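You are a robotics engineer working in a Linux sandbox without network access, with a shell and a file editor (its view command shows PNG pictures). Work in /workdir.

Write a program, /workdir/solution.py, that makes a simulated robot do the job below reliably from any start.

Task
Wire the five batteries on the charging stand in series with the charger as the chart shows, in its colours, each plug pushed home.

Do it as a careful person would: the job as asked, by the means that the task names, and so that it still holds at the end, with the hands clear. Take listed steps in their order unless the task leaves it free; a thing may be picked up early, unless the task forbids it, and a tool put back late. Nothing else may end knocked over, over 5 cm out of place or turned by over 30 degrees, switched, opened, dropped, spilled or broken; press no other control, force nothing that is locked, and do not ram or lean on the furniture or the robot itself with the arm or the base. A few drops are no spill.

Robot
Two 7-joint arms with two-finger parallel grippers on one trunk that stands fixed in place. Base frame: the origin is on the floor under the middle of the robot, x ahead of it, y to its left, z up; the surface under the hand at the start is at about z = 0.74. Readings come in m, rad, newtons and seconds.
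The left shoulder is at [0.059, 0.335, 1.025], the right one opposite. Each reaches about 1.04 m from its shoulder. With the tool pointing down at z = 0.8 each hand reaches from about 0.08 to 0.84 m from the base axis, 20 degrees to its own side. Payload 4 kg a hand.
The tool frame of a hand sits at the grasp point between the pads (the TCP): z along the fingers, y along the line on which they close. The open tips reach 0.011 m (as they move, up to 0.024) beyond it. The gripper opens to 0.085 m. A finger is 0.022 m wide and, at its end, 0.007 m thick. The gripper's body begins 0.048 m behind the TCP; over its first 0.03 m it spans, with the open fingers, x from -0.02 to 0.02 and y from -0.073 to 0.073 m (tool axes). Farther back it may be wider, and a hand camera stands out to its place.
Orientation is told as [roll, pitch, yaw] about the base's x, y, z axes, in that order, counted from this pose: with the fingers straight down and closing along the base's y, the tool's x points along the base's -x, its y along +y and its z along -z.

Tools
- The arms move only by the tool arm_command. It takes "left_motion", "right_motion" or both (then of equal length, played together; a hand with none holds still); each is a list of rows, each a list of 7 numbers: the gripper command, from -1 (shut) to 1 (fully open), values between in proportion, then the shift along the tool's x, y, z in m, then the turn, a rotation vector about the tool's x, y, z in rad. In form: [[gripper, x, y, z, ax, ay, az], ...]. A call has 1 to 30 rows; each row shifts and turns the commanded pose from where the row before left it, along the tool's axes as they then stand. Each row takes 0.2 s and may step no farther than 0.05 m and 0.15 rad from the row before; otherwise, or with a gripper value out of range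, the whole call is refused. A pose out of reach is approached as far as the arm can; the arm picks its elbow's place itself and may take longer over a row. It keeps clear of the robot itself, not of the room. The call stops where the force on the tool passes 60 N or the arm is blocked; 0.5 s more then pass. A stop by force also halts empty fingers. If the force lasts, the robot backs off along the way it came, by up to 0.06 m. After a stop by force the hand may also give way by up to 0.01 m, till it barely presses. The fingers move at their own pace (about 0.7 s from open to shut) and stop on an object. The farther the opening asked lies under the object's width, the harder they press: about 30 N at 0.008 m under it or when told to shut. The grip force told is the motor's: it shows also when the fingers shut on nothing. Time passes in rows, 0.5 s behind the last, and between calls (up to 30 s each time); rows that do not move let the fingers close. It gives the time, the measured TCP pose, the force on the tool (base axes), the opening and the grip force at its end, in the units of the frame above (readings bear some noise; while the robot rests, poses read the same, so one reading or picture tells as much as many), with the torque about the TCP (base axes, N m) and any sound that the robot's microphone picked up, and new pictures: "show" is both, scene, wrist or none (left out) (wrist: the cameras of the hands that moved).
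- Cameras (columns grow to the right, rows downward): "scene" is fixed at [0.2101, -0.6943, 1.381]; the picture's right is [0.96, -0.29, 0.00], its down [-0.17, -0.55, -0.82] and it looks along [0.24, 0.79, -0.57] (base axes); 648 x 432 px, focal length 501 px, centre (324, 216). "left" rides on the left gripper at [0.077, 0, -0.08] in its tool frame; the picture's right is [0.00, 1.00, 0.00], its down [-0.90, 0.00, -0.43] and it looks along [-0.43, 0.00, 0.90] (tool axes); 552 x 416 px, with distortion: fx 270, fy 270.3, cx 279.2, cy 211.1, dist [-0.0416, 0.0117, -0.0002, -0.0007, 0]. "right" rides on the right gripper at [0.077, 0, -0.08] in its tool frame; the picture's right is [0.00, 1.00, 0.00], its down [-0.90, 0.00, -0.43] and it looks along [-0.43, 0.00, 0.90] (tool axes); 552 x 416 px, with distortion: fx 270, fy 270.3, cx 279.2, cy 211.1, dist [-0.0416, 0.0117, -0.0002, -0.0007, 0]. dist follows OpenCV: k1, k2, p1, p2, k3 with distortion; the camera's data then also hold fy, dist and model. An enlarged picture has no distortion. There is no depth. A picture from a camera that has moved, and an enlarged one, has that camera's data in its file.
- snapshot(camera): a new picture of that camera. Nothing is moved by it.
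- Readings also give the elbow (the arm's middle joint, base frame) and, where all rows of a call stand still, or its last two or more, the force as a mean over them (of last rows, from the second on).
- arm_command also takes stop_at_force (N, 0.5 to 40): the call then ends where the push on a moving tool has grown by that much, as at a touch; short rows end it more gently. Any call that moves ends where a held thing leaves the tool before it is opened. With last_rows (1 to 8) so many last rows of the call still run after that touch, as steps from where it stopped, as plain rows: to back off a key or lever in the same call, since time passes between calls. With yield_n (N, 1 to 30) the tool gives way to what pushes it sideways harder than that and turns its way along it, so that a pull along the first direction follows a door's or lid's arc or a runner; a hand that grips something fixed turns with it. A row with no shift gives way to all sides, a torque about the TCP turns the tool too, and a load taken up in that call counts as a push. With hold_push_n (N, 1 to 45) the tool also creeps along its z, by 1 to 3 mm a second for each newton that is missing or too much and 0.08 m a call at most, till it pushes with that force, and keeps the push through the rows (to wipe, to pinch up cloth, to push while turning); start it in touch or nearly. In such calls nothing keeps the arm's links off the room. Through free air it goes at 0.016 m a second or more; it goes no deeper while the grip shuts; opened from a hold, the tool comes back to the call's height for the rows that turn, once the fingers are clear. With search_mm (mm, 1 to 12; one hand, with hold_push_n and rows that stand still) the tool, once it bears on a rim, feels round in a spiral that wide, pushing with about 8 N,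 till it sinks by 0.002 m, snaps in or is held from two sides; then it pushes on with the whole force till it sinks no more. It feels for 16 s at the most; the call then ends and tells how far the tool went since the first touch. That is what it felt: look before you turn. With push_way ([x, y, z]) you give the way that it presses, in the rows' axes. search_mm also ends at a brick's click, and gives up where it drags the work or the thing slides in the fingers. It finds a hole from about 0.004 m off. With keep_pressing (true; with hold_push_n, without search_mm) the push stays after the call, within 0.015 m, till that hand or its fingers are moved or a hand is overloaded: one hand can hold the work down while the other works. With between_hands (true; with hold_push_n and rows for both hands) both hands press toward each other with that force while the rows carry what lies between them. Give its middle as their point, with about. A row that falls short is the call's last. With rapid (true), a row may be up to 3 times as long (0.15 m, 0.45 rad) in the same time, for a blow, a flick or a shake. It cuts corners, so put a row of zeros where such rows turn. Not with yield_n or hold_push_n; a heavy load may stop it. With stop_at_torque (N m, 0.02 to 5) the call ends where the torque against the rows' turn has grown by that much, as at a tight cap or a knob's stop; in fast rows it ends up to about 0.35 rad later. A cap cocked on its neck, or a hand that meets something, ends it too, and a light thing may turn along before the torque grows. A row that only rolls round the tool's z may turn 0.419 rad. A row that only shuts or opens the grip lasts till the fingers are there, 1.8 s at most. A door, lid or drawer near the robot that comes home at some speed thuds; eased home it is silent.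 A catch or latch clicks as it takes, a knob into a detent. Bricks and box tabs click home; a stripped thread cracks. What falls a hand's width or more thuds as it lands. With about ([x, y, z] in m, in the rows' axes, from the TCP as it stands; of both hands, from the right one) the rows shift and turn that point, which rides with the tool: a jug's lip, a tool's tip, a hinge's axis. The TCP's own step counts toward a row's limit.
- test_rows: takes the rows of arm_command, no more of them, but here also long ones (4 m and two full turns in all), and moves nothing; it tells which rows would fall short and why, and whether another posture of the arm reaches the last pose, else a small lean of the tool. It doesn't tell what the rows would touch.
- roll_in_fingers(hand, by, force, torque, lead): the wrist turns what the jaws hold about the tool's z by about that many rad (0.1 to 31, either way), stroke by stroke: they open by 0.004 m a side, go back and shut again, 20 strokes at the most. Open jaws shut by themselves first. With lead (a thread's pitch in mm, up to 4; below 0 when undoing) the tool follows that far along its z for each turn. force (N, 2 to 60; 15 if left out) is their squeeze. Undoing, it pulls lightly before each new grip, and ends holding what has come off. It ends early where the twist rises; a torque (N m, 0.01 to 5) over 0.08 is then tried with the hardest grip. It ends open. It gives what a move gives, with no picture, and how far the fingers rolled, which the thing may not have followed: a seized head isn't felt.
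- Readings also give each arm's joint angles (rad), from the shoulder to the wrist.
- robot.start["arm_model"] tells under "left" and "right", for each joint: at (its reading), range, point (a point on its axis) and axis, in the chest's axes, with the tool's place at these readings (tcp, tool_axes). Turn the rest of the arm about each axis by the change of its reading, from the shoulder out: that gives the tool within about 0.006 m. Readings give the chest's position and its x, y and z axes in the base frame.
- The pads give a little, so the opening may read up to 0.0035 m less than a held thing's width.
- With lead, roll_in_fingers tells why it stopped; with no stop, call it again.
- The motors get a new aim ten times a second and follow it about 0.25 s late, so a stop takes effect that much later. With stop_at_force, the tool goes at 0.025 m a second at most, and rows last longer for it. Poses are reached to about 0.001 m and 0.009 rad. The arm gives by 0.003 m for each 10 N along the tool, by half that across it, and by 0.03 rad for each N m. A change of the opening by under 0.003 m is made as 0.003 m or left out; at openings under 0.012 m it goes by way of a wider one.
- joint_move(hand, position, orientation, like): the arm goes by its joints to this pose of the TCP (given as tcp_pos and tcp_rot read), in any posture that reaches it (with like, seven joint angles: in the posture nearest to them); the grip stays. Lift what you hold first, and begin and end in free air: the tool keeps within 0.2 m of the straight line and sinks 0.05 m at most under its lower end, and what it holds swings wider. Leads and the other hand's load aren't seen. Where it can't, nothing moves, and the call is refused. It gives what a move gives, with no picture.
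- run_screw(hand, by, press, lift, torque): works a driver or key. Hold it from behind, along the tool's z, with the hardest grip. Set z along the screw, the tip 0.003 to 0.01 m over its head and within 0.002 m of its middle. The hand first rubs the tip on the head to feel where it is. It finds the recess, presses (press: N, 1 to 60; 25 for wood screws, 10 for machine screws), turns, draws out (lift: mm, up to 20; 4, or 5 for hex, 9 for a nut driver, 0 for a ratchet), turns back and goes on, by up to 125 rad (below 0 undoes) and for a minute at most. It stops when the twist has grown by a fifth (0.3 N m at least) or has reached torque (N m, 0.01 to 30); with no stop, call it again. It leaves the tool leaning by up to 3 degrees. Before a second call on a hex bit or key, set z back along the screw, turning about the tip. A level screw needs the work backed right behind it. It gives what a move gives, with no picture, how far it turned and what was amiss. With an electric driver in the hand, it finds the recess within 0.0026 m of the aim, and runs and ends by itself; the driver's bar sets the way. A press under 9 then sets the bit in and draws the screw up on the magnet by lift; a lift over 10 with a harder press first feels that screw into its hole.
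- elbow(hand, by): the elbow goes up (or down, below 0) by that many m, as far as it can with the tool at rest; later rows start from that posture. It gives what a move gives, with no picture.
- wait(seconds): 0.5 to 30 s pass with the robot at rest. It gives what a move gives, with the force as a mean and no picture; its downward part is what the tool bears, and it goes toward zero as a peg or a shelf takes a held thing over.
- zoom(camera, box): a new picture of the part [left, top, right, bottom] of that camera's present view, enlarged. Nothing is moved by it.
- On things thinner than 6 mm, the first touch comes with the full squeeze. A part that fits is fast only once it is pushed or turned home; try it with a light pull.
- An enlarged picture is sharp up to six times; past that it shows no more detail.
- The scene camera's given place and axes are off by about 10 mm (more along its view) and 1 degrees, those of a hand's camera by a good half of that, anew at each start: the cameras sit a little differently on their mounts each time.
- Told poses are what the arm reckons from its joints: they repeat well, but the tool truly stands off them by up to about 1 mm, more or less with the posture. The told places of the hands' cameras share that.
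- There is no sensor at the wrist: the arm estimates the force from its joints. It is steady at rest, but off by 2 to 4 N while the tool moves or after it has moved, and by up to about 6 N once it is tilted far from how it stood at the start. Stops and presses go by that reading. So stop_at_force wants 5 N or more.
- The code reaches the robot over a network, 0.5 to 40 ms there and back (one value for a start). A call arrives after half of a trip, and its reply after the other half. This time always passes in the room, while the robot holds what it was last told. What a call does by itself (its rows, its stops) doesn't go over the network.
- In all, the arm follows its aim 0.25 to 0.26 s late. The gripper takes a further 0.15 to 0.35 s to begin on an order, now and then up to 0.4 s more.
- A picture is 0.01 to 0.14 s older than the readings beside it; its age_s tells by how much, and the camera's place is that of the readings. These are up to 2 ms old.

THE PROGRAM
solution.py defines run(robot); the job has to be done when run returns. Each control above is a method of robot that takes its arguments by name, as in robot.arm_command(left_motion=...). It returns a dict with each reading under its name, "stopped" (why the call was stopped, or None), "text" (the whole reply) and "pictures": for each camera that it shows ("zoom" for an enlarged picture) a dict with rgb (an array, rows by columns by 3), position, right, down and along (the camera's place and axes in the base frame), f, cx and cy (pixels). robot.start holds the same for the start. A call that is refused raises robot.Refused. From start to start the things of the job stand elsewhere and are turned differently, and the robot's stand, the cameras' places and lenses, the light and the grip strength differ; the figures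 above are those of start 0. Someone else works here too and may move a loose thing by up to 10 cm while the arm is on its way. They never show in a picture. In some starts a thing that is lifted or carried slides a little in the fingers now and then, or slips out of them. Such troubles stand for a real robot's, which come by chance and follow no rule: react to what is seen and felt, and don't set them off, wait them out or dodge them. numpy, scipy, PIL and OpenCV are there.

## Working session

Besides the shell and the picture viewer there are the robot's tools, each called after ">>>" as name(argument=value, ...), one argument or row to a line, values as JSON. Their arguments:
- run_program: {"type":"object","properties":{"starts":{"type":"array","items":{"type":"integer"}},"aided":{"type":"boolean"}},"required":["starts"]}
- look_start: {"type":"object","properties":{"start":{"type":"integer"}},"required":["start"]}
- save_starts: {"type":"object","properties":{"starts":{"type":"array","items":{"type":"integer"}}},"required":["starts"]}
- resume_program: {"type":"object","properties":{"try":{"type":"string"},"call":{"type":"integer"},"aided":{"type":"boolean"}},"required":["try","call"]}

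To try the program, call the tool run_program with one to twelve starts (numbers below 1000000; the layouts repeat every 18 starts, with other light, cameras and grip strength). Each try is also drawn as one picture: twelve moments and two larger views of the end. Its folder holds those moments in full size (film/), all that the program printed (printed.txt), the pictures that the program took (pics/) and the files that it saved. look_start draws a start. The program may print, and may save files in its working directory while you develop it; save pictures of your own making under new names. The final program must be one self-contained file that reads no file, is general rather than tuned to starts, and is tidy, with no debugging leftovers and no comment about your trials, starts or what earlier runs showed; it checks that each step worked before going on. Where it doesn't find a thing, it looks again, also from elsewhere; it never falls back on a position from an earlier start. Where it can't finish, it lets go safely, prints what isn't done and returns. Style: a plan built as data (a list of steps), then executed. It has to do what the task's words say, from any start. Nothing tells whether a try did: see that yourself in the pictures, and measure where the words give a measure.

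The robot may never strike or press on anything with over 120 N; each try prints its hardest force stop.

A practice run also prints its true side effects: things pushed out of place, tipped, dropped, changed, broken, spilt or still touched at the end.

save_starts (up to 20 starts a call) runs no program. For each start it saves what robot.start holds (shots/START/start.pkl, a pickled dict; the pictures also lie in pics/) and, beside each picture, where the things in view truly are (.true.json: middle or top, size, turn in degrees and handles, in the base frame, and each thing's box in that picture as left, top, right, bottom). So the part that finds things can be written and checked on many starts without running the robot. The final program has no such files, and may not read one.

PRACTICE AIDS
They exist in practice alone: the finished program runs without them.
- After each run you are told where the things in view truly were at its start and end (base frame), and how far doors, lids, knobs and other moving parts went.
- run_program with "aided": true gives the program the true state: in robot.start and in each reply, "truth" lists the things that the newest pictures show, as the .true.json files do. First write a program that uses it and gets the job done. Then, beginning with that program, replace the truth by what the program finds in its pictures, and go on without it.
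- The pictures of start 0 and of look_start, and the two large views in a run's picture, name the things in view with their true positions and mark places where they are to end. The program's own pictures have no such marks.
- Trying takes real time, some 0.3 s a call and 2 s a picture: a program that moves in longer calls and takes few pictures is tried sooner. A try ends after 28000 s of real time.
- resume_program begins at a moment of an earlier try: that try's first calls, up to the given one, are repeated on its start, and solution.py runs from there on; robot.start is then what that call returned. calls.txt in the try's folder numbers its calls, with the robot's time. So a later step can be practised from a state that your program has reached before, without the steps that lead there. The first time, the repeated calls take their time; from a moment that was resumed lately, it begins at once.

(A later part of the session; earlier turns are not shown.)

```bash
cd /workdir && wc -l src/* && cat src/60_job.py
```

```text
   89 src/10_head.py
  172 src/20_rig.py
  148 src/30_stand.py
  421 src/40_leads.py
  216 src/50_grasp.py
  390 src/60_job.py
 1436 total
# ---------------------------------------------------------------- the plan

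@dataclass
class Step:
    """Join two sockets with a lead of this colour, which was last seen at `near` along the stand."""
    colour: str
    sockets: tuple
    near: float = 0.0

    @property
    def middle(self):
        return float(SOCKET_Y[list(self.sockets)].mean())


def socket_name(stand, index):
    owner = "the charger" if index in (0, 11) else f"battery {(index + 1) // 2}"
    return f"{'plus' if stand.plus[index] else 'minus'} of {owner}"


def build_plan(stand):
    """The chart: red from the charger's plus to plus of 1, blue from each minus to the next plus, black from
    minus of 5 to the charger's minus. Worked from the middle outward, no lead has to cross a finished one."""
    plus = [k for k in range(1, 11) if stand.plus[k]]
    minus = [k for k in range(1, 11) if not stand.plus[k]]
    steps = ([Step("red", (0, plus[0]))] + [Step("blue", pair) for pair in zip(minus, plus[1:])]
             + [Step("black", (minus[-1], 11))])
    return sorted(steps, key=lambda step: abs(step.middle))


def share_out(plan, scene):
    """Give each step a lead of its colour, in the order in which they lie along the stand."""
    for colour in COLOURS:
        steps = sorted((step for step in plan if step.colour == colour), key=lambda step: step.middle)
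        places = sorted(scene.stand.local(lead.path[[0, -1]])[:, 1].mean() for lead in scene.free_leads(colour))
        for k, step in enumerate(steps):
            step.near = float(places[k]) if len(places) == len(steps) else step.middle


# ---------------------------------------------------------------- doing it

CARRY_HEIGHT = 0.095
STANDOFF = 0.026
SURE_MARGIN = 6.0
HOME_GAP = 0.0025


class Job:
    def __init__(self, robot):
        self.rig = Rig(robot)
        self.hand = "right"
        self.stand = None
        self.mates = {}
        self.seated = {}
        self.known_leads = []
        self.white = {}
        self.failures = []
        self.tugs = 0
        self.random = np.random.default_rng(0)

    # ------------------------------------------------------------ getting about and looking

    def use(self, hand):
        """Work on with this hand; the other one makes room."""
        if hand != self.hand:
            self.rig.park(self.hand)
            self.hand = hand
        return hand

    def travel(self, pose, width=FULL_OPENING):
        """Take the empty hand to a pose, passing above the stand and the leads. Tells whether it got there."""
        rig, hand, safe = self.rig, self.hand, self.stand.table + 0.16
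        for again in (False, True):
            if again or rig.contorted(hand):
                rig.park(hand)
            route = [(np.r_[at[:2], safe], axes) for at, axes in [rig.aim[hand], pose] if at[2] < safe]
            rig.move(hand, *route, pose, width=width, still=2)
            if rig.is_at(hand, pose) and not rig.contorted(hand):
                break
        return rig.is_at(hand, pose)

    def look(self, inward, left, height, tilt, reverse=False):
        """A view from a camera at this place over the table, or as near to it as the arm gets with ease."""
        stand, hand, poses = self.stand, self.hand, []
        for give in sorted(np.arange(-0.4, 0.61, 0.05), key=abs):
            axes = tool_axes(tilt + give * (0.4 if give < 0 else 1), stand.yaw + SIDE[hand] * 0.15 * (not reverse), reverse)
            poses.append((stand.at(inward - 0.15 * give, left, height - 0.1 * abs(give)) - axes @ CAMERA_AT, axes))
        self.travel(min(poses, key=lambda pose: max(strain(hand, pose), 0.6)))
        view = read_colours(self.rig.view(hand), stand)
        self.white[hand] = view.white
        return view

    def views_around(self, left, wide, vary):
        if SIDE[self.hand] * left < -0.06:
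            self.use(HANDS[left < 0])
        places = np.array([(-0.15, left + wide, 0.34, -0.25), (-0.27, left, 0.33, -0.08), (-0.15, left - wide, 0.34, -0.25)])
        places[:, :2] += vary * self.random.uniform(-1, 1, (3, 2))
        return [self.look(*place) for place in places[::1 if self.stand.local(self.rig.aim[self.hand][0])[1] > left else -1]]

    def read(self, views, span):
        scene = read_scene(views, self.stand, self.seated, self.mates, span, self.known_leads)
        self.known_leads += [lead for lead in scene.leads if not lead.anchored and lead.margin > 20]
        return scene

    def survey(self, left=None, vary=0.0):
        """The scene around this place along the stand, or all of it, from places varied by up to `vary`."""
        if left is None:
            sides = SIDE[self.hand] * np.array([1, -1])
            return self.read([view for side in sides for view in self.views_around(side * 0.19, 0.13, vary)], (-0.55, 0.55))
        return self.read(self.views_around(left, 0.11, vary), (left - 0.3, left + 0.3))

    def closer_look(self, scene, lead):
        """The scene again, with more views from nearer and from other sides of a lead that is in doubt."""
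        inward, left, _ = self.stand.local(lead.path).mean(0)
        views = [self.look(inward + a, left + b, 0.26, tilt) for a, b, tilt in [(-0.07, 0.07, -0.05), (0.0, -0.05, -0.35)]]
        return self.read(scene.views + views, (left - 0.35, left + 0.35))

    def spot_again(self, plug):
        """Look at the plug from just above it; its exact place, if it still lies where it lay."""
        view = read_colours(self.rig.view(self.hand), self.stand)

        def score(trials):
            ways = heading(trials[:, 2], plug.pitch)
            fronts = np.c_[trials[:, :2], np.full(len(trials), plug.middle[2])] + ways * BARREL_LENGTH / 2
            return plug_scores([view], plug.colour, fronts, ways, 0.0014)[0] - 8 * np.linalg.norm(trials[:, :2] - plug.middle[:2], axis=1)

        best, value = climb(score, [*plug.middle[:2], plug.yaw], [0.0015, 0.0015, 0.05])
        if value < min(0.45, plug.score - 0.25) or np.linalg.norm(best[:2] - plug.middle[:2]) > 0.005:
            raise Trouble("the plug is no longer where it was seen")
        way = heading(best[2], plug.pitch)
        return Plug(plug.colour, np.r_[best[:2], plug.middle[2]] + way * BARREL_LENGTH / 2, way, value)

    # ------------------------------------------------------------ choosing

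    def candidates(self, step, scene):
        """The plugs that could be moved next for this step, each with its socket and a cost."""
        filled = [k for k in step.sockets if k in self.seated]
        if filled:
            first = scene.in_socket(filled[0])
            lead = scene.lead_of(first)
            return [(lead.other(first), self.mates[filled[0]], 0.0)] if lead else []
        options = []
        for lead in scene.free_leads(step.colour):
            plugs = sorted(lead.plugs, key=lambda plug: -self.stand.local(lead.path_from(plug)[14])[1])
            left = self.stand.local(lead.path[[0, -1]])[:, 1].mean()
            for plug, socket, side in zip(plugs, step.sockets, (1, -1)):
                beneath = ramp(plug.pitch - lead.other(plug).pitch, 0.04, 0.08)
                options.append((plug, socket, 25 * abs(left - step.near) + 1.5 * beneath - np.clip(8 * side * (step.middle - left), -0.5, 0.5)))
        return [option for option in options if option[2] < min(cost for _, _, cost in options) + 3]

    def choose(self, step, scene):
        """The best next move for this step: a plug, its socket and a grasp or a tug. None if there is none."""
        def tried(plug, grasp):
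            return sum(0.7 + 0.7 * (old.hand == grasp.hand) + 1.4 * (abs(old.tilt - grasp.tilt) < 0.05) + 0.7 * (old.back == grasp.back)
                       for place, old in self.failures if np.linalg.norm(plug.front - place) < 0.015)

        moves = []
        for plug, socket, cost in self.candidates(step, scene):
            cover = COVER_COST * (scene.covered_to(plug) is not None)
            ways = [(grasp.cost + cover + tried(plug, grasp), grasp) for grasp in rank_grasps(scene, plug, socket)]
            if all(own > 2.0 for own, _ in ways):
                ways += [(tug.cost + 1.0 + self.tugs * self.random.uniform(0.3, 0.9), tug) for tug in rank_tugs(scene, plug, socket)]
            moves += [(cost + own + 0.15 * (way.hand != self.hand), plug, socket, way) for own, way in ways]
        return min(moves, key=lambda move: move[0])[1:] if moves else None

    # ------------------------------------------------------------ handling

    def hover(self, pose, width):
        at, axes = pose
        if not self.travel((at - 0.075 * axes[:, 2], axes), width):
            raise Trouble("the hand does not get there")

    def close_in(self, pose):
        """Go down from above a pose, feeling for anything in the way, and shut the fingers."""
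        rig, hand, (at, axes) = self.rig, self.hand, pose
        rig.move(hand, (at - 0.022 * axes[:, 2], axes), step=0.02)
        for _ in range(2):
            rig.move(hand, pose, step=0.004, stop_at_force=8)
            if rig.is_at(hand, pose, 0.004):
                rig.move(hand, width=0.0)
                return
        self.let_go()
        raise Trouble("something is in the way of the fingers")

    def let_go(self):
        """Open the fingers a little and draw them back the way they came."""
        rig, hand = self.rig, self.hand
        rig.move(hand, width=max(0.023, rig.width[hand]))
        at, axes = rig.aim[hand]
        rig.move(hand, (at - 0.07 * axes[:, 2], axes), step=0.024)

    def pull_clear(self, tug):
        rig, hand = self.rig, self.use(tug.hand)
        self.tugs += 1
        self.hover(tug.pose, tug.width)
        self.close_in(tug.pose)
        caught = 0.001 < rig.opening(hand) < 0.012
        if caught:
            at, axes = tug.pose[0] + 0.008 * UP, tug.pose[1]
            rig.move(hand, (at, axes), (at + tug.pull, axes), step=0.005, stop_at_force=9)
        self.let_go()
        if not caught:
            raise Trouble("the fingers did not shut on the cable")

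    def take(self, plug, grasp):
        """Grip the plug and lift it; gives its place in the tool's frame."""
        rig, stand, hand = self.rig, self.stand, self.use(grasp.hand)
        self.hover(grasp.pose(stand, plug), grasp.width)
        plug = self.spot_again(plug)
        at, axes = grasp.pose(stand, plug)
        self.close_in((at, axes))
        held = in_tool(rig.pose(hand), plug)
        held.front[1] = 0.0
        if 0.007 < rig.opening(hand) < 0.022:
            lifted = at - 0.03 * axes[:, 2]
            top = max(stand.table + CARRY_HEIGHT + at[2] - plug.middle[2], lifted[2])
            rig.move(hand, (lifted, axes), (np.r_[lifted[:2], top], axes), step=0.015)
        if not 0.007 < rig.opening(hand) < 0.022:
            self.let_go()
            raise Trouble("the fingers do not hold the plug")
        return held

    def carry(self, pose):
        """Take the held plug over the other leads to above a pose, then down to it."""
        rig, hand = self.rig, self.hand
        at, axes = rig.aim[hand]
        height = max(self.stand.table + CARRY_HEIGHT + GRASP_DEPTH, pose[0][2])
        route = [(np.r_[at[:2], height], axes)] if at[2] < height - 0.01 else []
        rig.move(hand, *route, (np.r_[pose[0][:2], height], pose[1]), pose, step=0.022, still=3)
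        if rig.opening(hand) < 0.007:
            raise Trouble("the plug slipped out of the fingers")
        if not rig.is_at(hand, pose):
            raise Trouble("the hand does not get there with the plug")

    def lay_down(self, scene, plug, held, socket):
        """Put the held plug on a clear part of the table, so that it can be taken anew."""
        rig, hand = self.rig, self.hand
        try:
            pose = resting_place(scene, plug, held, hand, socket) if rig.opening(hand) > 0.003 else None
            if pose:
                self.carry((pose[0] + 0.015 * UP, pose[1]))
                rig.move(hand, pose, step=0.004, stop_at_force=7)
        finally:
            self.let_go()

    def measure(self, held):
        """Where the plug now sits in the fingers."""
        seen = see_held(read_colours(self.rig.view(self.hand, HELD_BOX), self.stand, self.white[self.hand]), held)
        held = replace(held, front=held.front.copy())
        if abs(seen.front[1]) > 0.001:
            held.front[1] = seen.front[1]
        return held

    def insert(self, held, socket):
        """Push the held plug into the socket and let go; tells whether it was heard to snap home."""
        rig, stand, hand = self.rig, self.stand, self.hand

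        def pose_at(depth):
            return pose_for(held, hole + (depth - PIN_LENGTH) * stand.inward, stand.yaw)

        def depth():
            return (in_room(rig.pose(hand), held).front - hole) @ stand.inward + PIN_LENGTH

        hole = stand.socket(socket)
        self.carry(pose_at(-STANDOFF))
        held = self.measure(held)
        rig.move(hand, pose_at(-0.003), step=0.012, still=1)
        rig.move(hand, pose_at(0.018), step=0.003, stop_at_force=11, pressing=True)
        if depth() < 0.008:
            rig.move(hand, still=2, hold_push_n=12, search_mm=5, push_way=held.way.tolist(), pressing=True)
            rig.aim[hand] = rig.pose(hand)
            hole = in_room(rig.pose(hand), held).front - (depth() - PIN_LENGTH) * stand.inward
        if depth() < 0.008:
            rig.move(hand, pose_at(-STANDOFF), step=0.012)
            raise Trouble("the pin did not find the hole")
        snapped = "snap" in rig.heard
        for reach in (0.028, 0.032, 0.036):
            if not snapped and depth() < PIN_LENGTH + 0.001 and -rig.force(hand) @ stand.inward < 30:
                rig.move(hand, pose_at(reach), step=0.004, pressing=True)
                snapped = "snap" in rig.heard
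        rig.move(hand, rig.pose(hand), step=0.008, pressing=True)
        self.let_go()
        return snapped

    def press_home(self, socket, gap):
        """Push a plug that stands out of its socket by the back of its barrel; tells whether it snapped home."""
        rig, stand = self.rig, self.stand
        axes = tool_axes(0.1, stand.yaw)
        at = stand.socket(socket) - (gap + BARREL_LENGTH + FINGER_HALF_WIDTH + 0.003) * stand.inward - 0.016 * axes[:, 2]
        hand = self.use(min(HANDS, key=lambda hand: strain(hand, (at, axes)) + 0.3 * (hand != self.hand)))
        self.hover((at, axes), 0.02)
        self.close_in((at, axes))
        for reach in np.arange(0.016, 0.04, 0.005):
            rig.move(hand, (at + (gap + reach) * stand.inward, axes), step=0.004, pressing=True)
            snapped = "snap" in rig.heard
            if snapped or -rig.force(hand) @ stand.inward > 36:
                break
        rig.move(hand, rig.pose(hand), step=0.008, pressing=True)
        self.let_go()
        return snapped

    def move_plug(self, scene, plug, socket, grasp):
        held = self.take(plug, grasp)
        if not grasp.direct or not 0.0115 < self.rig.opening(self.hand) < 0.0165:
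            self.lay_down(scene, plug, held, socket)
            return
        try:
            snapped = self.insert(held, socket)
        except Trouble:
            self.lay_down(scene, plug, held, socket)
            raise
        self.seated[socket] = plug.colour
        if not snapped and not self.press_home(socket, 0.006):
            self.inspect([socket])

    # ------------------------------------------------------------ checking and running the plan

    def gap_at(self, socket):
        """See from above how far the plug stands out of its socket; None if it is not in it."""
        if SIDE[self.hand] * SOCKET_Y[socket] < -0.05:
            self.use(HANDS[int(SOCKET_Y[socket] < 0)])
        return socket_gap([self.look(-0.02, SOCKET_Y[socket], 0.26, 0.44, True)], self.stand, self.seated[socket], socket)

    def inspect(self, sockets):
        """Look at these sockets, press home the plugs that stand out and give up those that came out.
        Gives the sockets whose plugs were not seen to be home."""
        self.rig.popped, amiss = False, []
        for socket in sorted(sockets, key=lambda k: -SIDE[self.hand] * SOCKET_Y[k]):
            gap = self.gap_at(socket)
            if gap is None:
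                del self.seated[socket]
            elif gap > HOME_GAP:
                self.press_home(socket, gap)
            if gap is None or gap > HOME_GAP:
                amiss.append(socket)
        return amiss

    def wire(self, step):
        """Carry out one step of the plan, looking afresh before every move."""
        lost, self.tugs = 0, 0
        for _ in range(14):
            if self.rig.popped:
                self.inspect(list(self.seated))
            missing = [k for k in step.sockets if k not in self.seated]
            if not missing:
                return
            scene = self.survey(None if lost % 2 else (step.middle + step.near) / 2, 0.04 * (lost > 0))
            choice = self.choose(step, scene)
            if choice and scene.lead_of(choice[0]).margin < SURE_MARGIN:
                scene = self.closer_look(scene, scene.lead_of(choice[0]))
                choice = self.choose(step, scene)
            lost = 0 if choice else lost + 1
            if choice is None:
                continue
            plug, socket, way = choice
            step.near = float(self.stand.local(scene.lead_of(plug).path[[0, -1]])[:, 1].mean())
            try:
                if isinstance(way, Tug):
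                    self.pull_clear(way)
                else:
                    self.move_plug(scene, plug, socket, way)
            except Trouble as trouble:
                print(f"The {step.colour} plug for {socket_name(self.stand, socket)}: {trouble}. Looking again.")
                if isinstance(way, Grasp):
                    self.failures.append((plug.front, way))

    def do(self):
        """Build the plan and carry it out. Gives what is not done."""
        self.stand = find_stand(self.rig)
        plan = build_plan(self.stand)
        self.mates = {k: other for step in plan for k, other in itertools.permutations(step.sockets)}
        share_out(plan, self.survey())
        for _ in range(3):
            for step in plan:
                self.wire(step)
            amiss = self.inspect(list(self.seated))
            if not amiss and len(self.seated) == len(self.mates):
                break
        return [f"the {step.colour} plug is not home in {socket_name(self.stand, k)}"
                for step in plan for k in step.sockets if k in amiss or k not in self.seated]


def run(robot):
    job = Job(robot)
    try:
        undone = job.do()
    except (Trouble, robot.Refused) as trouble:
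        undone = [f"the wiring was broken off, {trouble}"]
    for hand in HANDS:
        job.rig.park(hand)
    print("Not done: " + "; ".join(undone) + "." if undone else "All twelve plugs are home, wired as the chart shows.")
```

```bash
cd /workdir && cat src/10_head.py src/20_rig.py
```

```text
"""Wire five batteries in series with the charger, in the colours of the chart.

The hand cameras are calibrated on the signs of the stand, which also give the polarity of
every socket. The leads are found in several views from above, a plan of steps is built from
them, and each step is carried out and checked.
"""
import itertools
import re
from dataclasses import dataclass, field, replace

import cv2
import numpy as np
from scipy import ndimage
from scipy.optimize import least_squares
from scipy.spatial.transform import Rotation

HANDS = ("left", "right")
SIDE = {"left": 1.0, "right": -1.0}
COLOURS = ("red", "blue", "black")
UP = np.array([0.0, 0.0, 1.0])
TOOL_DOWN = np.diag([-1.0, 1.0, -1.0])

# The robot (m, rad). The right arm is the left one's mirror image.
SHOULDER = np.array([0.059, 0.335, 1.025])
UPPER_ARM, FOREARM, HAND_LENGTH = 0.421, 0.314, 0.310
EASY_POSTURE = [-0.6, 0.4, 0.0, 1.4, 0.0, 1.4, 2.4]
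CAMERA_AT = np.array([0.077, 0.0, -0.08])
CAMERA_ALONG = np.array([-0.43, 0.0, 0.90])
FULL_OPENING = 0.085
TIP_REACH = 0.0243
FINGER_HALF_WIDTH = 0.011

# The stand (m). Sockets are listed from left to right, from the middle of the row.
TABLE_Z = 0.74
SOCKET_HEIGHT = 0.061
STAND_HEIGHT = 0.106
SOCKET_Y = np.array([0.2805] + [0.088 * (2 - k) + s for k in range(5) for s in (0.018, -0.018)] + [-0.2805])
SIGN_RISE = np.array([0.029] + [0.0274] * 10 + [0.029])

# A lead (m).
BARREL_LENGTH, BARREL_RADIUS = 0.028, 0.007
PIN_LENGTH, PIN_RADIUS = 0.018, 0.0029
BOOT_LENGTH = 0.010
CABLE_LENGTH, CABLE_RADIUS = 0.30, 0.0022


class Trouble(Exception):
    """A step did not work out."""


def unit(v):
    return v / np.maximum(np.linalg.norm(v, axis=-1, keepdims=True), 1e-9)


def ramp(x, low, high):
    return np.clip((x - low) / (high - low), 0.0, 1.0)


def wrap(angle):
    return (angle + np.pi) % (2 * np.pi) - np.pi


def turn(rotvec):
    return Rotation.from_rotvec(rotvec).as_matrix()


def angle_between(a, b):
    return Rotation.from_matrix(a.T @ b).magnitude()


def heading(yaw, pitch=0.0):
    """The unit vector with this yaw that rises by this pitch."""
    yaw, pitch = np.broadcast_arrays(yaw, pitch)
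    return np.stack([np.cos(yaw) * np.cos(pitch), np.sin(yaw) * np.cos(pitch), np.sin(pitch)], -1)


def tool_axes(tilt, yaw, reverse=False):
    """Axes of a tool whose fingers point down and, by tilt, toward the heading yaw.

    The camera is behind the fingers or, in reverse, ahead of them.
    """
    return Rotation.from_euler("xyz", [0.0, -tilt, yaw]).as_matrix() @ TOOL_DOWN @ turn([0.0, 0.0, np.pi * reverse])


def looking_at(target, distance, axes):
    """The tool pose with these axes whose camera has the target in the middle of its picture."""
    return target - axes @ (distance * CAMERA_ALONG + CAMERA_AT), axes


# ---------------------------------------------------------------- the arms

def outward_yaw(hand, axes):
    """How far the tool is turned to the arm's own side, within the one turn that the wrist can make."""
    return (SIDE[hand] * np.arctan2(-axes[1, 0], -axes[0, 0]) + 1.5) % (2 * np.pi) - 1.5


def strain(hand, pose):
    """How far a pose is beyond the easy reach of an arm with its elbow up: 0 within it, 1 at its limit."""
    at, axes = pose
    mirror = np.array([1.0, SIDE[hand], 1.0])
    wrist = (at - HAND_LENGTH * axes[:, 2]) * mirror - SHOULDER
    reach = np.linalg.norm(wrist)
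    stretch = max(0.0, (reach - 0.66) / 0.055, (0.31 - reach) / 0.042)
    if stretch > 1:
        return stretch
    along = (reach ** 2 + UPPER_ARM ** 2 - FOREARM ** 2) / (2 * reach)
    outward, swivels = unit(np.cross(UP, wrist)), np.linspace(0.0, 1.0, 21)
    around = np.outer(np.cos(swivels), np.cross(wrist / reach, outward)) + np.outer(np.sin(swivels), outward)
    elbows = along * wrist / reach + np.sqrt(UPPER_ARM ** 2 - along ** 2) * around
    x, y, z = ((wrist - elbows) * mirror @ axes).T / FOREARM
    rough = outward_yaw(hand, axes) - np.arctan2(wrist[1], wrist[0])
    twist = rough + wrap(-np.arctan2(SIDE[hand] * y, -x) - rough)
    free = (abs(twist - np.pi) < np.pi - 0.2) & (z > -0.36)
    swivel = swivels[free].min(initial=1.2)
    upright = 0.07 - elbows[0, :2] @ unit(wrist[:2])
    return max(stretch, (swivel - 0.25) / 0.6, upright / 0.06)


class Rig:
    """Moves the arms by absolute poses (position, axes) and keeps what was last read and heard."""

    def __init__(self, robot):
        self.robot = robot
        self.reading = robot.start
        self.aim = {hand: self.pose(hand) for hand in HANDS}
        self.width = {hand: FULL_OPENING for hand in HANDS}
        self.mount_error = {hand: np.zeros(6) for hand in HANDS}
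        self.heard = ""
        self.popped = False

    def pose(self, hand):
        axes = Rotation.from_euler("xyz", self.reading[hand + "_tcp_rot"]).as_matrix() @ TOOL_DOWN
        return np.array(self.reading[hand + "_tcp_pos"]), axes

    def opening(self, hand):
        return self.reading[hand + "_opening"]

    def force(self, hand):
        return np.array(self.reading[hand + "_ft_force"])

    def rows(self, hand, poses, step=0.048, swing=0.145):
        """Rows that lead on straight lines from the present aim through the poses."""
        grip = float(np.clip(2 * self.width[hand] / FULL_OPENING - 1, -1, 1))
        rows, (here, axes), ahead = [], self.aim[hand], list(poses)
        while ahead:
            yaw = outward_yaw(hand, ahead[0][1]) - outward_yaw(hand, axes)
            if abs(yaw) > 2.0:
                ahead.insert(0, (here + (ahead[0][0] - here) / 3, turn(UP * SIDE[hand] * yaw / 3) @ axes))
            there, new_axes = ahead.pop(0)
            spin = Rotation.from_matrix(axes.T @ new_axes).as_rotvec()
            count = int(np.ceil(max(np.linalg.norm(there - here) / step, np.linalg.norm(spin) / swing, 1)))
            for k in range(count):
                shift = (axes @ turn(spin * k / count)).T @ (there - here) / count
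                rows.append([grip, *shift.tolist(), *(spin / count).tolist()])
            here, axes = there, new_axes
        return rows

    def move(self, hand, *poses, width=None, step=0.048, still=0, pressing=False, **options):
        """Go through the poses, then rest for `still` rows. Tells whether the call ran to its end."""
        if width is not None:
            self.width[hand] = width
        poses = poses or (self.aim[hand],)
        rows = self.rows(hand, poses, step)
        rows += [[rows[0][0], 0, 0, 0, 0, 0, 0]] * still
        self.heard = ""
        for first in range(0, len(rows), 30):
            self.reading = self.robot.arm_command(**{hand + "_motion": rows[first:first + 30]}, **options)
            self.heard += " ".join(re.findall(r"heard: .*", self.reading["text"]))
            self.popped |= "pop" in self.heard
            if self.reading["stopped"]:
                self.aim[hand] = self.pose(hand)
                return False
        self.aim[hand] = poses[-1]
        if not pressing:
            self.correct_aim(hand)
        return True

    def correct_aim(self, hand):
        """Keep the reckoned aim near the measured pose; a pose that fell short replaces it."""
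        (aim, aim_axes), (at, axes) = self.aim[hand], self.pose(hand)
        share = 0.3 if self.is_at(hand, self.aim[hand], 0.0025, 0.02) else 1.0
        spin = Rotation.from_matrix(aim_axes.T @ axes).as_rotvec()
        self.aim[hand] = aim + share * (at - aim), aim_axes @ turn(share * spin)

    def is_at(self, hand, pose, distance=0.003, angle=0.03):
        at, axes = self.pose(hand)
        return np.linalg.norm(at - pose[0]) < distance and angle_between(axes, pose[1]) < angle

    def picture(self, hand, box=None):
        if box is None:
            return self.robot.snapshot(camera=hand)["pictures"][hand]
        return self.robot.zoom(camera=hand, box=[int(round(b)) for b in box])["pictures"]["zoom"]

    def view(self, hand, box=None):
        return View(self.picture(hand, box), hand, self.mount_error[hand], self.pose(hand), self.opening(hand))

    def park(self, hand):
        """Raise the hand and put it out of the other one's way."""
        at, axes = self.aim[hand]
        rest = np.array([0.44, SIDE[hand] * 0.54, 1.06]), tool_axes(0.0, SIDE[hand] * 1.2)
        if not self.is_at(hand, rest, 0.03, 0.3):
            self.move(hand, (np.r_[at[:2], max(at[2], TABLE_Z + 0.21)], axes), rest, width=FULL_OPENING)
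        if self.contorted(hand) or not self.is_at(hand, rest, 0.03, 0.3):
            try:
                self.reading = self.robot.joint_move(hand=hand, position=rest[0].tolist(), like=EASY_POSTURE,
                                                     orientation=[0.0, 0.0, SIDE[hand] * 1.2])
            except self.robot.Refused:
                print(f"The {hand} arm stays in an awkward posture.")
            self.aim[hand] = self.pose(hand)

    def contorted(self, hand):
        """Whether the shoulder or the wrist has flipped over, or the elbow has sunk."""
        angles = self.reading[hand + "_joint angles"]
        return angles[1] < 0 or abs(angles[4]) > 2.2 or self.reading[hand + "_elbow"][2] < SHOULDER[2] + 0.1


# ---------------------------------------------------------------- pictures

class View:
    """A hand camera's picture without distortion, with the place it was taken from."""

    def __init__(self, picture, hand, mount_error, tool, opening):
        self.hand, self.tool, self.opening = hand, tool, opening
        self.f = picture["f"]
        self.lens = np.array([[self.f, 0, picture["cx"] - 0.5],
                              [0, picture.get("fy", self.f), picture["cy"] - 0.5], [0, 0, 1]])
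        self.rgb = np.ascontiguousarray(picture["rgb"])
        if picture.get("dist") is not None:
            self.rgb = cv2.undistort(self.rgb, self.lens, np.array(picture["dist"], float))
        self.told = np.array(picture["position"]), np.array([picture[k] for k in ("right", "down", "along")]).T
        self.place(mount_error)

    def place(self, mount_error):
        position, axes = self.told
        self.position, self.axes = position + axes @ mount_error[:3], axes @ turn(mount_error[3:])
        self.matrix = self.axes @ self.lens.T

    def project(self, points):
        q = (points - self.position) @ self.matrix
        return q[..., :2] / np.maximum(q[..., 2:], 1e-3)

    def rays(self, pixels):
        pixels = np.asarray(pixels, float)
        return unit(np.concatenate([pixels, np.ones_like(pixels[..., :1])], -1) @ np.linalg.inv(self.matrix))

    def on_level(self, pixels, z):
        rays = self.rays(pixels)
        return self.position + rays * ((z - self.position[2]) / np.minimum(rays[..., 2:], -1e-3))

    def shows(self, point, border=0):
        u, v = self.project(point)
        return border < u < self.rgb.shape[1] - border and border < v < self.rgb.shape[0] - border

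    def sample(self, image, points):
        """The image's values where the points (at least a 2-D array of them) appear; 0 outside."""
        pixels = self.project(points).astype(np.float32)
        flat = pixels.reshape(-1, pixels.shape[-2], 2)
        parts = [cv2.remap(image, flat[k:k + 30000], None, cv2.INTER_LINEAR) for k in range(0, len(flat), 30000)]
        return np.concatenate(parts).reshape(pixels.shape[:-1] + image.shape[2:])
```

```bash
cd /workdir && cat src/30_stand.py src/50_grasp.py
```

```text
# ---------------------------------------------------------------- the stand

@dataclass
class Stand:
    """The row of sockets: its middle, the heading into the sockets, and which of them are plus."""
    middle: np.ndarray
    yaw: float
    plus: list = None

    @property
    def axes(self):
        return turn([0.0, 0.0, self.yaw])

    @property
    def inward(self):
        return heading(self.yaw)

    @property
    def table(self):
        return self.middle[2] - SOCKET_HEIGHT

    def at(self, inward, left, height):
        """A point given from the table's top under the middle of the row."""
        return self.middle + self.axes @ np.array([inward, left, height - SOCKET_HEIGHT])

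    def local(self, points):
        return (points - self.middle) @ self.axes + SOCKET_HEIGHT * UP

    def socket(self, index):
        return self.at(0.0, SOCKET_Y[index], SOCKET_HEIGHT)

    def sign(self, index):
        return self.socket(index) + SIGN_RISE[index] * UP


MARK_GRAIN = 0.00025


def mark_template(kind):
    """The look of a plus sign, a minus sign or the bright rim of a socket's hole."""
    across, down = np.meshgrid(*[np.arange(-32, 33) * MARK_GRAIN] * 2)
    if kind == "rim":
        shape = (abs(np.hypot(across, down) - 0.0038) < 0.0004)[10:-10, 10:-10]
    else:
        shape = (abs(across) < 0.006) & (abs(down) < 0.0015)
        shape = shape | shape.T if kind == "plus" else shape[4:-4]
    return cv2.GaussianBlur(shape.astype(np.float32), (0, 0), 1.5)


def find_mark(view, stand, point, kind, reach):
    """Where a mark near this point of the socket face is seen, and how well it matches."""
    if not view.shows(point, 12):
        return point, 0.0
    template, margin = mark_template(kind), int(reach / MARK_GRAIN)
    down, across = [(np.arange(n + 2 * margin) - n // 2 - margin) * MARK_GRAIN for n in template.shape]
    left = stand.axes[:, 1]
    patch = view.sample(view.rgb, point + across[None, :, None] * left + down[:, None, None] * UP)
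    match = cv2.matchTemplate(patch[..., 1].astype(np.float32), template, cv2.TM_CCOEFF_NORMED)
    row, column = np.unravel_index(match.argmax(), match.shape)
    if not (0 < row < 2 * margin and 0 < column < 2 * margin):
        return point, 0.0

    def peak(a, b, c):
        return (a - c) / min(2 * (a - 2 * b + c), -1e-9)

    rise = row - margin + peak(*match[row - 1:row + 2, column])
    side = column - margin + peak(*match[row, column - 1:column + 2])
    return point + MARK_GRAIN * (side * left + rise * UP), float(match[row, column])


def spot_stand(view):
    """The stand's rough place and polarity from its red sockets and the red signs over them, or None."""
    rgb = cv2.GaussianBlur(view.rgb.astype(np.float32), (0, 0), 0.7)
    rgb = rgb / np.median(rgb[:150].reshape(-1, 3), axis=0)
    red = (rgb[..., 0] - rgb[..., 1]) / (rgb[..., 0] + rgb[..., 1] + 0.1) > 0.13
    _, _, stats, centres = cv2.connectedComponentsWithStats(red.astype(np.uint8))
    centres = centres[(stats[:, 4] >= 10) & (stats[:, 2:4].max(1) < 36)]
    level = TABLE_Z + SOCKET_HEIGHT
    low, high = view.on_level(centres, level), view.on_level(centres, level + SIGN_RISE[1])
    columns = low[np.linalg.norm(low[:, None, :2] - high[None, :, :2], axis=2).min(1, initial=1.0) < 0.012]
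    guesses = []
    for first, second in itertools.permutations(columns, 2):
        span = np.linalg.norm(first - second)
        yaw = np.arctan2(second[0] - first[0], first[1] - second[1])
        for i, j in itertools.combinations(range(12), 2):
            if span > 0.2 and abs(yaw) < 0.6 and abs(span / (SOCKET_Y[i] - SOCKET_Y[j]) - 1) < 0.06:
                guess = Stand((first + second) / 2, yaw)
                guess.middle = guess.at(0.0, -(SOCKET_Y[i] + SOCKET_Y[j]) / 2, SOCKET_HEIGHT)
                gaps = np.array([np.linalg.norm(columns - guess.socket(k), axis=1).min() for k in range(12)])
                guess.plus = [bool(gap < 0.012) for gap in gaps]
                if guess.plus[0] and sum(guess.plus) == 6 and all(guess.plus[k] != guess.plus[k + 1] for k in range(1, 11, 2)):
                    guesses.append((gaps[guess.plus].sum(), guess))
    return min(guesses, key=lambda g: g[0])[1] if guesses else None


def fit_stand(stand, views):
    """Fit the stand's pose and both cameras' mounts to the signs seen in the views."""
    state = np.r_[np.zeros(12), stand.middle, stand.yaw]
    first_guess, slack = state.copy(), np.r_[([0.02] * 3 + [0.03] * 3) * 2, 1.0, 1.0, 0.001, 1.0]

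    def apply(state):
        for view in views:
            view.place(state[6 * HANDS.index(view.hand):][:6])
        return Stand(state[12:15].copy(), state[15], stand.plus)

    def misfit(state):
        fitted = apply(state)
        return np.concatenate([view.project(fitted.sign(k)) - pixel for view, k, pixel in seen]
                              + [(state - first_guess) / slack])

    for reach in (0.016, 0.008, 0.004):
        fitted, seen = apply(state), []
        for view, k in itertools.product(views, range(12)):
            point, match = find_mark(view, fitted, fitted.sign(k), "plus" if stand.plus[k] else "minus", reach)
            if match > 0.8:
                seen.append((view, k, view.project(point)))
        result = least_squares(misfit, state, loss="soft_l1", f_scale=0.4, x_scale=0.002)
        state = result.x
    enough = all(sum(view.hand == hand for view, _, _ in seen) >= 18 for hand in HANDS)
    if not enough or len({k for _, k, _ in seen}) < 12 or np.median(abs(result.fun)) > 0.8:
        raise Trouble("the signs on the stand do not fit its shape")
    return apply(state), dict(zip(HANDS, state[:12].reshape(2, 6)))


def find_stand(rig):
    """Find the stand, read its polarity and calibrate the hand cameras on it."""
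    rig.park("right")
    for x, y, z, tilt in [(0.41, 0.02, 1.00, 0.40), (0.50, 0.0, 1.00, 0.40), (0.40, 0.10, 1.06, 0.25),
                          (0.42, -0.08, 1.04, 0.35), (0.36, 0.0, 0.98, 0.30)]:
        rig.move("left", (np.array([x, y, z]), tool_axes(tilt, 0.0)), width=FULL_OPENING, still=2)
        views = [rig.view("left")]
        stand = spot_stand(views[0])
        if stand:
            break
    else:
        raise Trouble("the charging stand was not found")
    for hand in HANDS:
        for left, tilt, yaw, spin in [(0.0, 0.55, 0.0, 0.0), (0.12, 0.45, -0.4, 0.0), (0.15, 0.15, 0.0, 0.0),
                                      (0.15, 0.40, 0.0, -0.7), (0.15, 0.45, 0.6, 0.0)]:
            axes = tool_axes(tilt, stand.yaw + SIDE[hand] * yaw) @ turn([0.0, 0.0, SIDE[hand] * spin])
            rig.move(hand, looking_at(stand.at(0.0, SIDE[hand] * left, 0.085), 0.26, axes), width=FULL_OPENING, still=3)
            views.append(rig.view(hand))
        if hand == "left":
            rig.park(hand)
    stand, rig.mount_error = fit_stand(stand, views)
    return stand


# ---------------------------------------------------------------- grasps

GRASP_TILT = 0.30       # of the fingers against a plug's normal, so that the hand stays clear of the stand
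GRASP_BACK = 0.017      # from the barrel's front to where it is held
GRASP_DEPTH = 0.0212    # from the TCP along the fingers to the plug's axis
COVER_COST = 4.0        # of lifting a plug from under another lead's loop


@dataclass
class Grasp:
    """A way to take a plug. `direct` tells whether it can go into a socket without being laid down first."""
    hand: str
    tilt: float
    reverse: bool
    back: float
    width: float = 0.024
    shift: float = 0.0
    direct: bool = False
    cost: float = 0.0

    def pose(self, stand, plug):
        axes = tool_axes(self.tilt, plug.yaw, self.reverse)
        at = plug.front - self.back * plug.way - GRASP_DEPTH * axes[:, 2] + self.shift * axes[:, 1]
        return at + UP * max(stand.table + 0.0007 - lowest_tip((at, axes)), 0.0), axes


def lowest_tip(pose):
    at, axes = pose
    return at[2] + TIP_REACH * axes[2, 2] - FINGER_HALF_WIDTH * abs(axes[2, 0])


def in_tool(pose, plug):
    """The plug in the frame of a tool at this pose."""
    return Plug(plug.colour, (plug.front - pose[0]) @ pose[1], plug.way @ pose[1], plug.score)


def in_room(pose, held):
    return Plug(held.colour, pose[0] + pose[1] @ held.front, pose[1] @ held.way, held.score)


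def hold_tilt(held):
    """The tool's tilt at which a held plug lies level."""
    return float(np.arctan2(held.way[2], abs(held.way[0])))


def pose_for(held, front, yaw, tilt=None):
    """The tool pose that puts a held plug's front at a point, level and with this heading."""
    axes = tool_axes(hold_tilt(held) if tilt is None else tilt, 0.0, held.way[0] > 0)
    way = axes @ held.way
    axes = turn([0.0, 0.0, yaw - np.arctan2(way[1], way[0])]) @ axes
    return front - axes @ held.front, axes


def collides(scene, pose, width):
    """Whether the fingers, the gripper's body or its camera would touch the table, the stand or a seated plug."""
    body = [box_corners([-0.045, 0.0, 0.075], [-0.045, 0.0, 0.045], [-0.085]), CAMERA_AT + box_corners(*[[-0.022, 0.022]] * 3)]
    share = np.linspace(0.0, 0.5, 4)[:, None, None, None]
    points = np.vstack([(a[:, None] * share + a[None] * (1 - share)).reshape(-1, 3) for a in finger_solids(width, 0.001) + body])
    inward, left, height = scene.stand.local(pose[0] + points @ pose[1].T).T
    hits = (height < -0.002) | (abs(left) < 0.338) & ((inward > -0.001) & (height < STAND_HEIGHT + 0.004) | (inward > -0.016) & (height < 0.007))
    for k in [plug.socket for plug in scene.plugs if plug.socket is not None]:
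        hits |= (inward > -0.036) & (height < SOCKET_HEIGHT + BARREL_RADIUS) & (abs(left - SOCKET_Y[k]) < BARREL_RADIUS + 0.001)
    return bool(hits.any())


def crowding(stand, balls, pose, width):
    """How much is in the way of fingers that come down to this pose and shut."""
    x, y, z = ((balls[:, :3] - pose[0]) @ pose[1]).T
    radius, hardness = balls[:, 3] + 0.001, balls[:, 4]
    low = 0.25 + 0.75 * ramp(balls[:, 2] - stand.table, 0.03, 0.012)
    along = np.minimum(FINGER_HALF_WIDTH + radius - abs(x), TIP_REACH + radius - z)
    under = np.minimum(along, 0.0037 + radius - abs(abs(y) - width / 2 - 0.0037))
    pinched = np.minimum(along, np.minimum(width / 2 - abs(y), z - 0.008))
    trapped = np.minimum(along, width / 2 - abs(y))
    brushed = np.minimum(0.02 + radius - abs(x), np.minimum(0.008 - z, 0.03 - z - abs(y)))
    harm = hardness * low * np.maximum(ramp(under, 0, 0.003), ramp(pinched, 0, 0.002))
    return float((harm + 0.15 * ramp(trapped, 0, 0.003) + 0.03 * ramp(brushed, 0, 0.01)).sum()) / 4


def rank_grasps(scene, plug, socket):
    """The ways to take a plug that is meant for this socket, the best first."""
    stand, balls = scene.stand, scene.obstacles(plug)
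    balls = balls[np.linalg.norm(balls[:, :2] - plug.middle[:2], axis=1) < 0.09]
    leans = [(plug.pitch + lean, True) for lean in (GRASP_TILT, 0.2, 0.42)] + [(0.05, False), (-0.15, False), (-0.35, False)]
    grasps = []
    for (tilt, fits), back, reverse in itertools.product(leans, (GRASP_BACK, 0.021, 0.013, 0.008), (False, True)):
        options = [Grasp("", tilt, reverse, back, width, shift)
                   for width, shift in [(0.024, 0), (0.019, 0), (0.021, 0.0015), (0.021, -0.0015), (0.026, 0.004), (0.026, -0.004)]]
        for option in options:
            option.cost = crowding(stand, balls, option.pose(stand, plug), option.width) + 0.1 * (option.width < 0.02) + 25 * abs(option.shift)
        grasp = min(options, key=lambda option: option.cost)
        pose = grasp.pose(stand, plug)
        if not -0.6 < tilt < 0.62 or collides(scene, pose, grasp.width):
            continue
        for hand in HANDS:
            take = max(strain(hand, pose), strain(hand, (pose[0] + 0.09 * UP, pose[1])))
            give = strain(hand, pose_for(in_tool(pose, plug), stand.socket(socket), stand.yaw)) if fits and back > 0.015 else 9.0
            cost = (grasp.cost + take + (give + abs(tilt - plug.pitch - GRASP_TILT) if give < 1 else 3.0) + 0.35 * reverse
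                    + 30 * abs(back - GRASP_BACK) - 0.3 * SIDE[hand] * SOCKET_Y[socket])
            if take < 1:
                grasps.append(replace(grasp, hand=hand, direct=give < 1, cost=cost))
    return sorted(grasps, key=lambda grasp: grasp.cost)


def spot_cost(scene, room, middles, ways, socket):
    """How awkward plugs are to take for this socket when they lie at these places."""
    stand = scene.stand
    loops, clutter = room(middles[:, None] + np.linspace(-0.03, 0.03, 7)[:, None] * ways[:, None]).min(-1)
    inward, left, _ = stand.local(middles).T
    return (COVER_COST * ramp(loops, 0.02, 0.0) + ramp(loops, 0.055, 0.02) + 1.5 * ramp(clutter, 0.025, 0.005)
            + 0.35 * np.arccos(np.clip(ways @ stand.inward, -1, 1)) + 2 * abs(left - SOCKET_Y[socket])
            + 5 * ramp(inward, -0.19, -0.28) + 5 * ramp(abs(left), 0.39, 0.46) + 3 * ramp(middles[:, 0], 0.38, 0.28))


def resting_place(scene, plug, held, hand, socket):
    """The tool pose that lays a held plug down in the clear, near its socket and pointing at the stand if it can."""
    stand, lead = scene.stand, scene.lead_of(plug)
    tilt = float(np.clip(hold_tilt(held), -0.35, 0.55))
    grid = box_corners(np.arange(-0.22, -0.07, 0.02), SOCKET_Y[socket] + np.arange(-0.3, 0.31, 0.02), (0, 0.6, -0.6, 1.3, -1.3))
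    middles = np.array([stand.at(inward, left, BARREL_RADIUS + 0.001) for inward, left, _ in grid])
    ways = heading(stand.yaw + grid[:, 2])
    costs = spot_cost(scene, scene.room_map(lead), middles, ways, socket)
    if lead.anchored:
        costs += 10 * ramp(np.linalg.norm(middles - 0.024 * ways - lead.other(plug).tail, axis=1), 0.19, 0.25)
    for k in np.argsort(costs):
        at, axes = pose_for(held, middles[k] + ways[k] * BARREL_LENGTH / 2, stand.yaw + grid[k, 2], tilt)
        laid = in_room((at, axes), held)
        lowest = min(lowest_tip((at, axes)), (laid.front + PIN_LENGTH * laid.way)[2] - PIN_RADIUS, laid.tail[2] - PIN_RADIUS)
        pose = at + UP * max(stand.table + 0.001 - lowest, 0.0), axes
        if strain(hand, pose) < 0.7 and not collides(scene, pose, 0.03):
            return pose
    return None


@dataclass
class Tug:
    """A way to draw a plug into the clear by its cable: the pose in which that is pinched, and the pull."""
    hand: str
    pose: tuple
    pull: np.ndarray
    cost: float
    width: float = 0.018


def trail(pinch, middle, length, pulls):
    """Where a plug's middle trails, seen from above, after each of these pulls on a limp cable."""
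    middles = np.tile(middle, (len(pulls), 1))
    for share in np.linspace(0.0, 1.0, 13):
        arms = (middles - pinch - share * pulls) * [1, 1, 0]
        middles = middles - unit(arms) * np.maximum(np.linalg.norm(arms, axis=1, keepdims=True) - length, 0)
    return middles


def rank_tugs(scene, plug, socket):
    """The ways to draw a plug to a better place by its cable, the best first.

    A plug ends up somewhere between where a limp cable and where a stiff one would take it.
    """
    stand, lead = scene.stand, scene.lead_of(plug)
    path, room, covered, around = lead.path_from(plug), scene.room_map(lead), scene.covered_to(plug), scene.obstacles(None)
    pulls = np.vstack([length * heading(np.arange(16) * np.pi / 8) for length in (0.04, 0.07, 0.10, 0.13, 0.17)])
    shares, tugs = np.linspace(0.0, 1.0, 13)[:, None, None], []
    for k in range(3, len(path) - 12 if lead.anchored else len(path) // 2, 2):
        pinch, behind, ahead = path[k], k * CABLE_STRIDE, (len(path) - k) * CABLE_STRIDE
        ends = pinch + pulls
        limp = trail(pinch, plug.middle, (np.linalg.norm(pinch - plug.middle) + behind + 0.024) / 2, pulls)
        costs = (3 * behind + 2 * np.linalg.norm(pulls, axis=1) + 3 * ramp(room(pinch + shares * pulls)[0], 0.02, 0.005).mean(0)
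                 + 10 * ramp(stand.local(ends)[:, 0], -0.30, -0.36) + COVER_COST * (covered is not None and behind < covered + 0.012))
        for stiffness in (0.2, 0.8):
            middles = limp + stiffness * (plug.middle + pulls - limp)
            costs += (spot_cost(scene, room, middles, unit((middles - ends) * [1, 1, 0]), socket)
                      + COVER_COST * ramp(room(ends + shares * (middles - ends))[0].min(0), 0.012, 0.0)) / 2
        if lead.anchored:
            costs += 20 * ramp(np.linalg.norm(ends - lead.other(plug).tail, axis=1) / ahead, 0.8, 0.95)
        balls = around[np.linalg.norm(around[:, None, :3] - path[None, max(k - 5, 0):k + 6], axis=2).min(1) > 0.003]
        spot = Plug(plug.colour, pinch - 0.006 * UP, unit(path[k - 2] - path[k + 2]))
        for hand, tilt, reverse in itertools.product(HANDS, (0.0, 0.3, -0.3), (False, True)):
            at, axes = pose = Grasp(hand, tilt, reverse, 0.0).pose(stand, spot)
            first = max(strain(hand, pose), strain(hand, (at + 0.09 * UP, axes)))
            if first > 0.9 or collides(scene, pose, Tug.width):
                continue
            first += (2 * crowding(stand, balls, pose, Tug.width) + abs(tilt) * (3 if pinch[2] < stand.table + 0.01 else 0.5)
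                      + 2 * abs(spot.way[2]) + 0.1 * reverse)
            for j in np.argsort(costs)[:4]:
                last = strain(hand, (at + pulls[j], axes))
                if last < 0.9 and not collides(scene, (at + pulls[j], axes), Tug.width):
                    tugs.append(Tug(hand, pose, pulls[j], float(costs[j] + first + last)))
    return sorted(tugs, key=lambda tug: tug.cost)


HELD_BOX = (215, 190, 345, 350)


def see_held(view, held):
    """Measure where the plug really sits between the fingers, given where it is thought to be."""
    middle, forward = held.front - GRASP_BACK * held.way, np.sign(held.way[0])

    def placed(trials):
        ways = np.stack([forward * np.cos(trials[:, 3]), trials[:, 4], np.sin(trials[:, 3])], 1)
        return trials[:, :3] + GRASP_BACK * unit(ways), unit(ways)

    def score(trials):
        fronts, ways = placed(trials)
        at, axes = view.tool
        drift = np.linalg.norm((trials[:, :4] - start[:4]) / [0.004, 0.003, 0.003, 0.1], axis=1) + abs(trials[:, 4]) / 0.03
        return plug_scores([view], held.colour, at + fronts @ axes.T, ways @ axes.T, margin)[0] - 0.02 * drift

    start = np.array([middle[0], 0.0, middle[2], hold_tilt(held), 0.0])
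    margin = 0.0018
    best, _ = climb(score, start, [0.004, 0.0015, 0.003, 0.12, 0.01], 8, 500)
    margin = 0.0007
    best, value = climb(score, best, [0.001, 0.0005, 0.001, 0.03, 0.01], 8, 400)
    fronts, ways = placed(best[None])
    return Plug(held.colour, fronts[0], ways[0], value)
```

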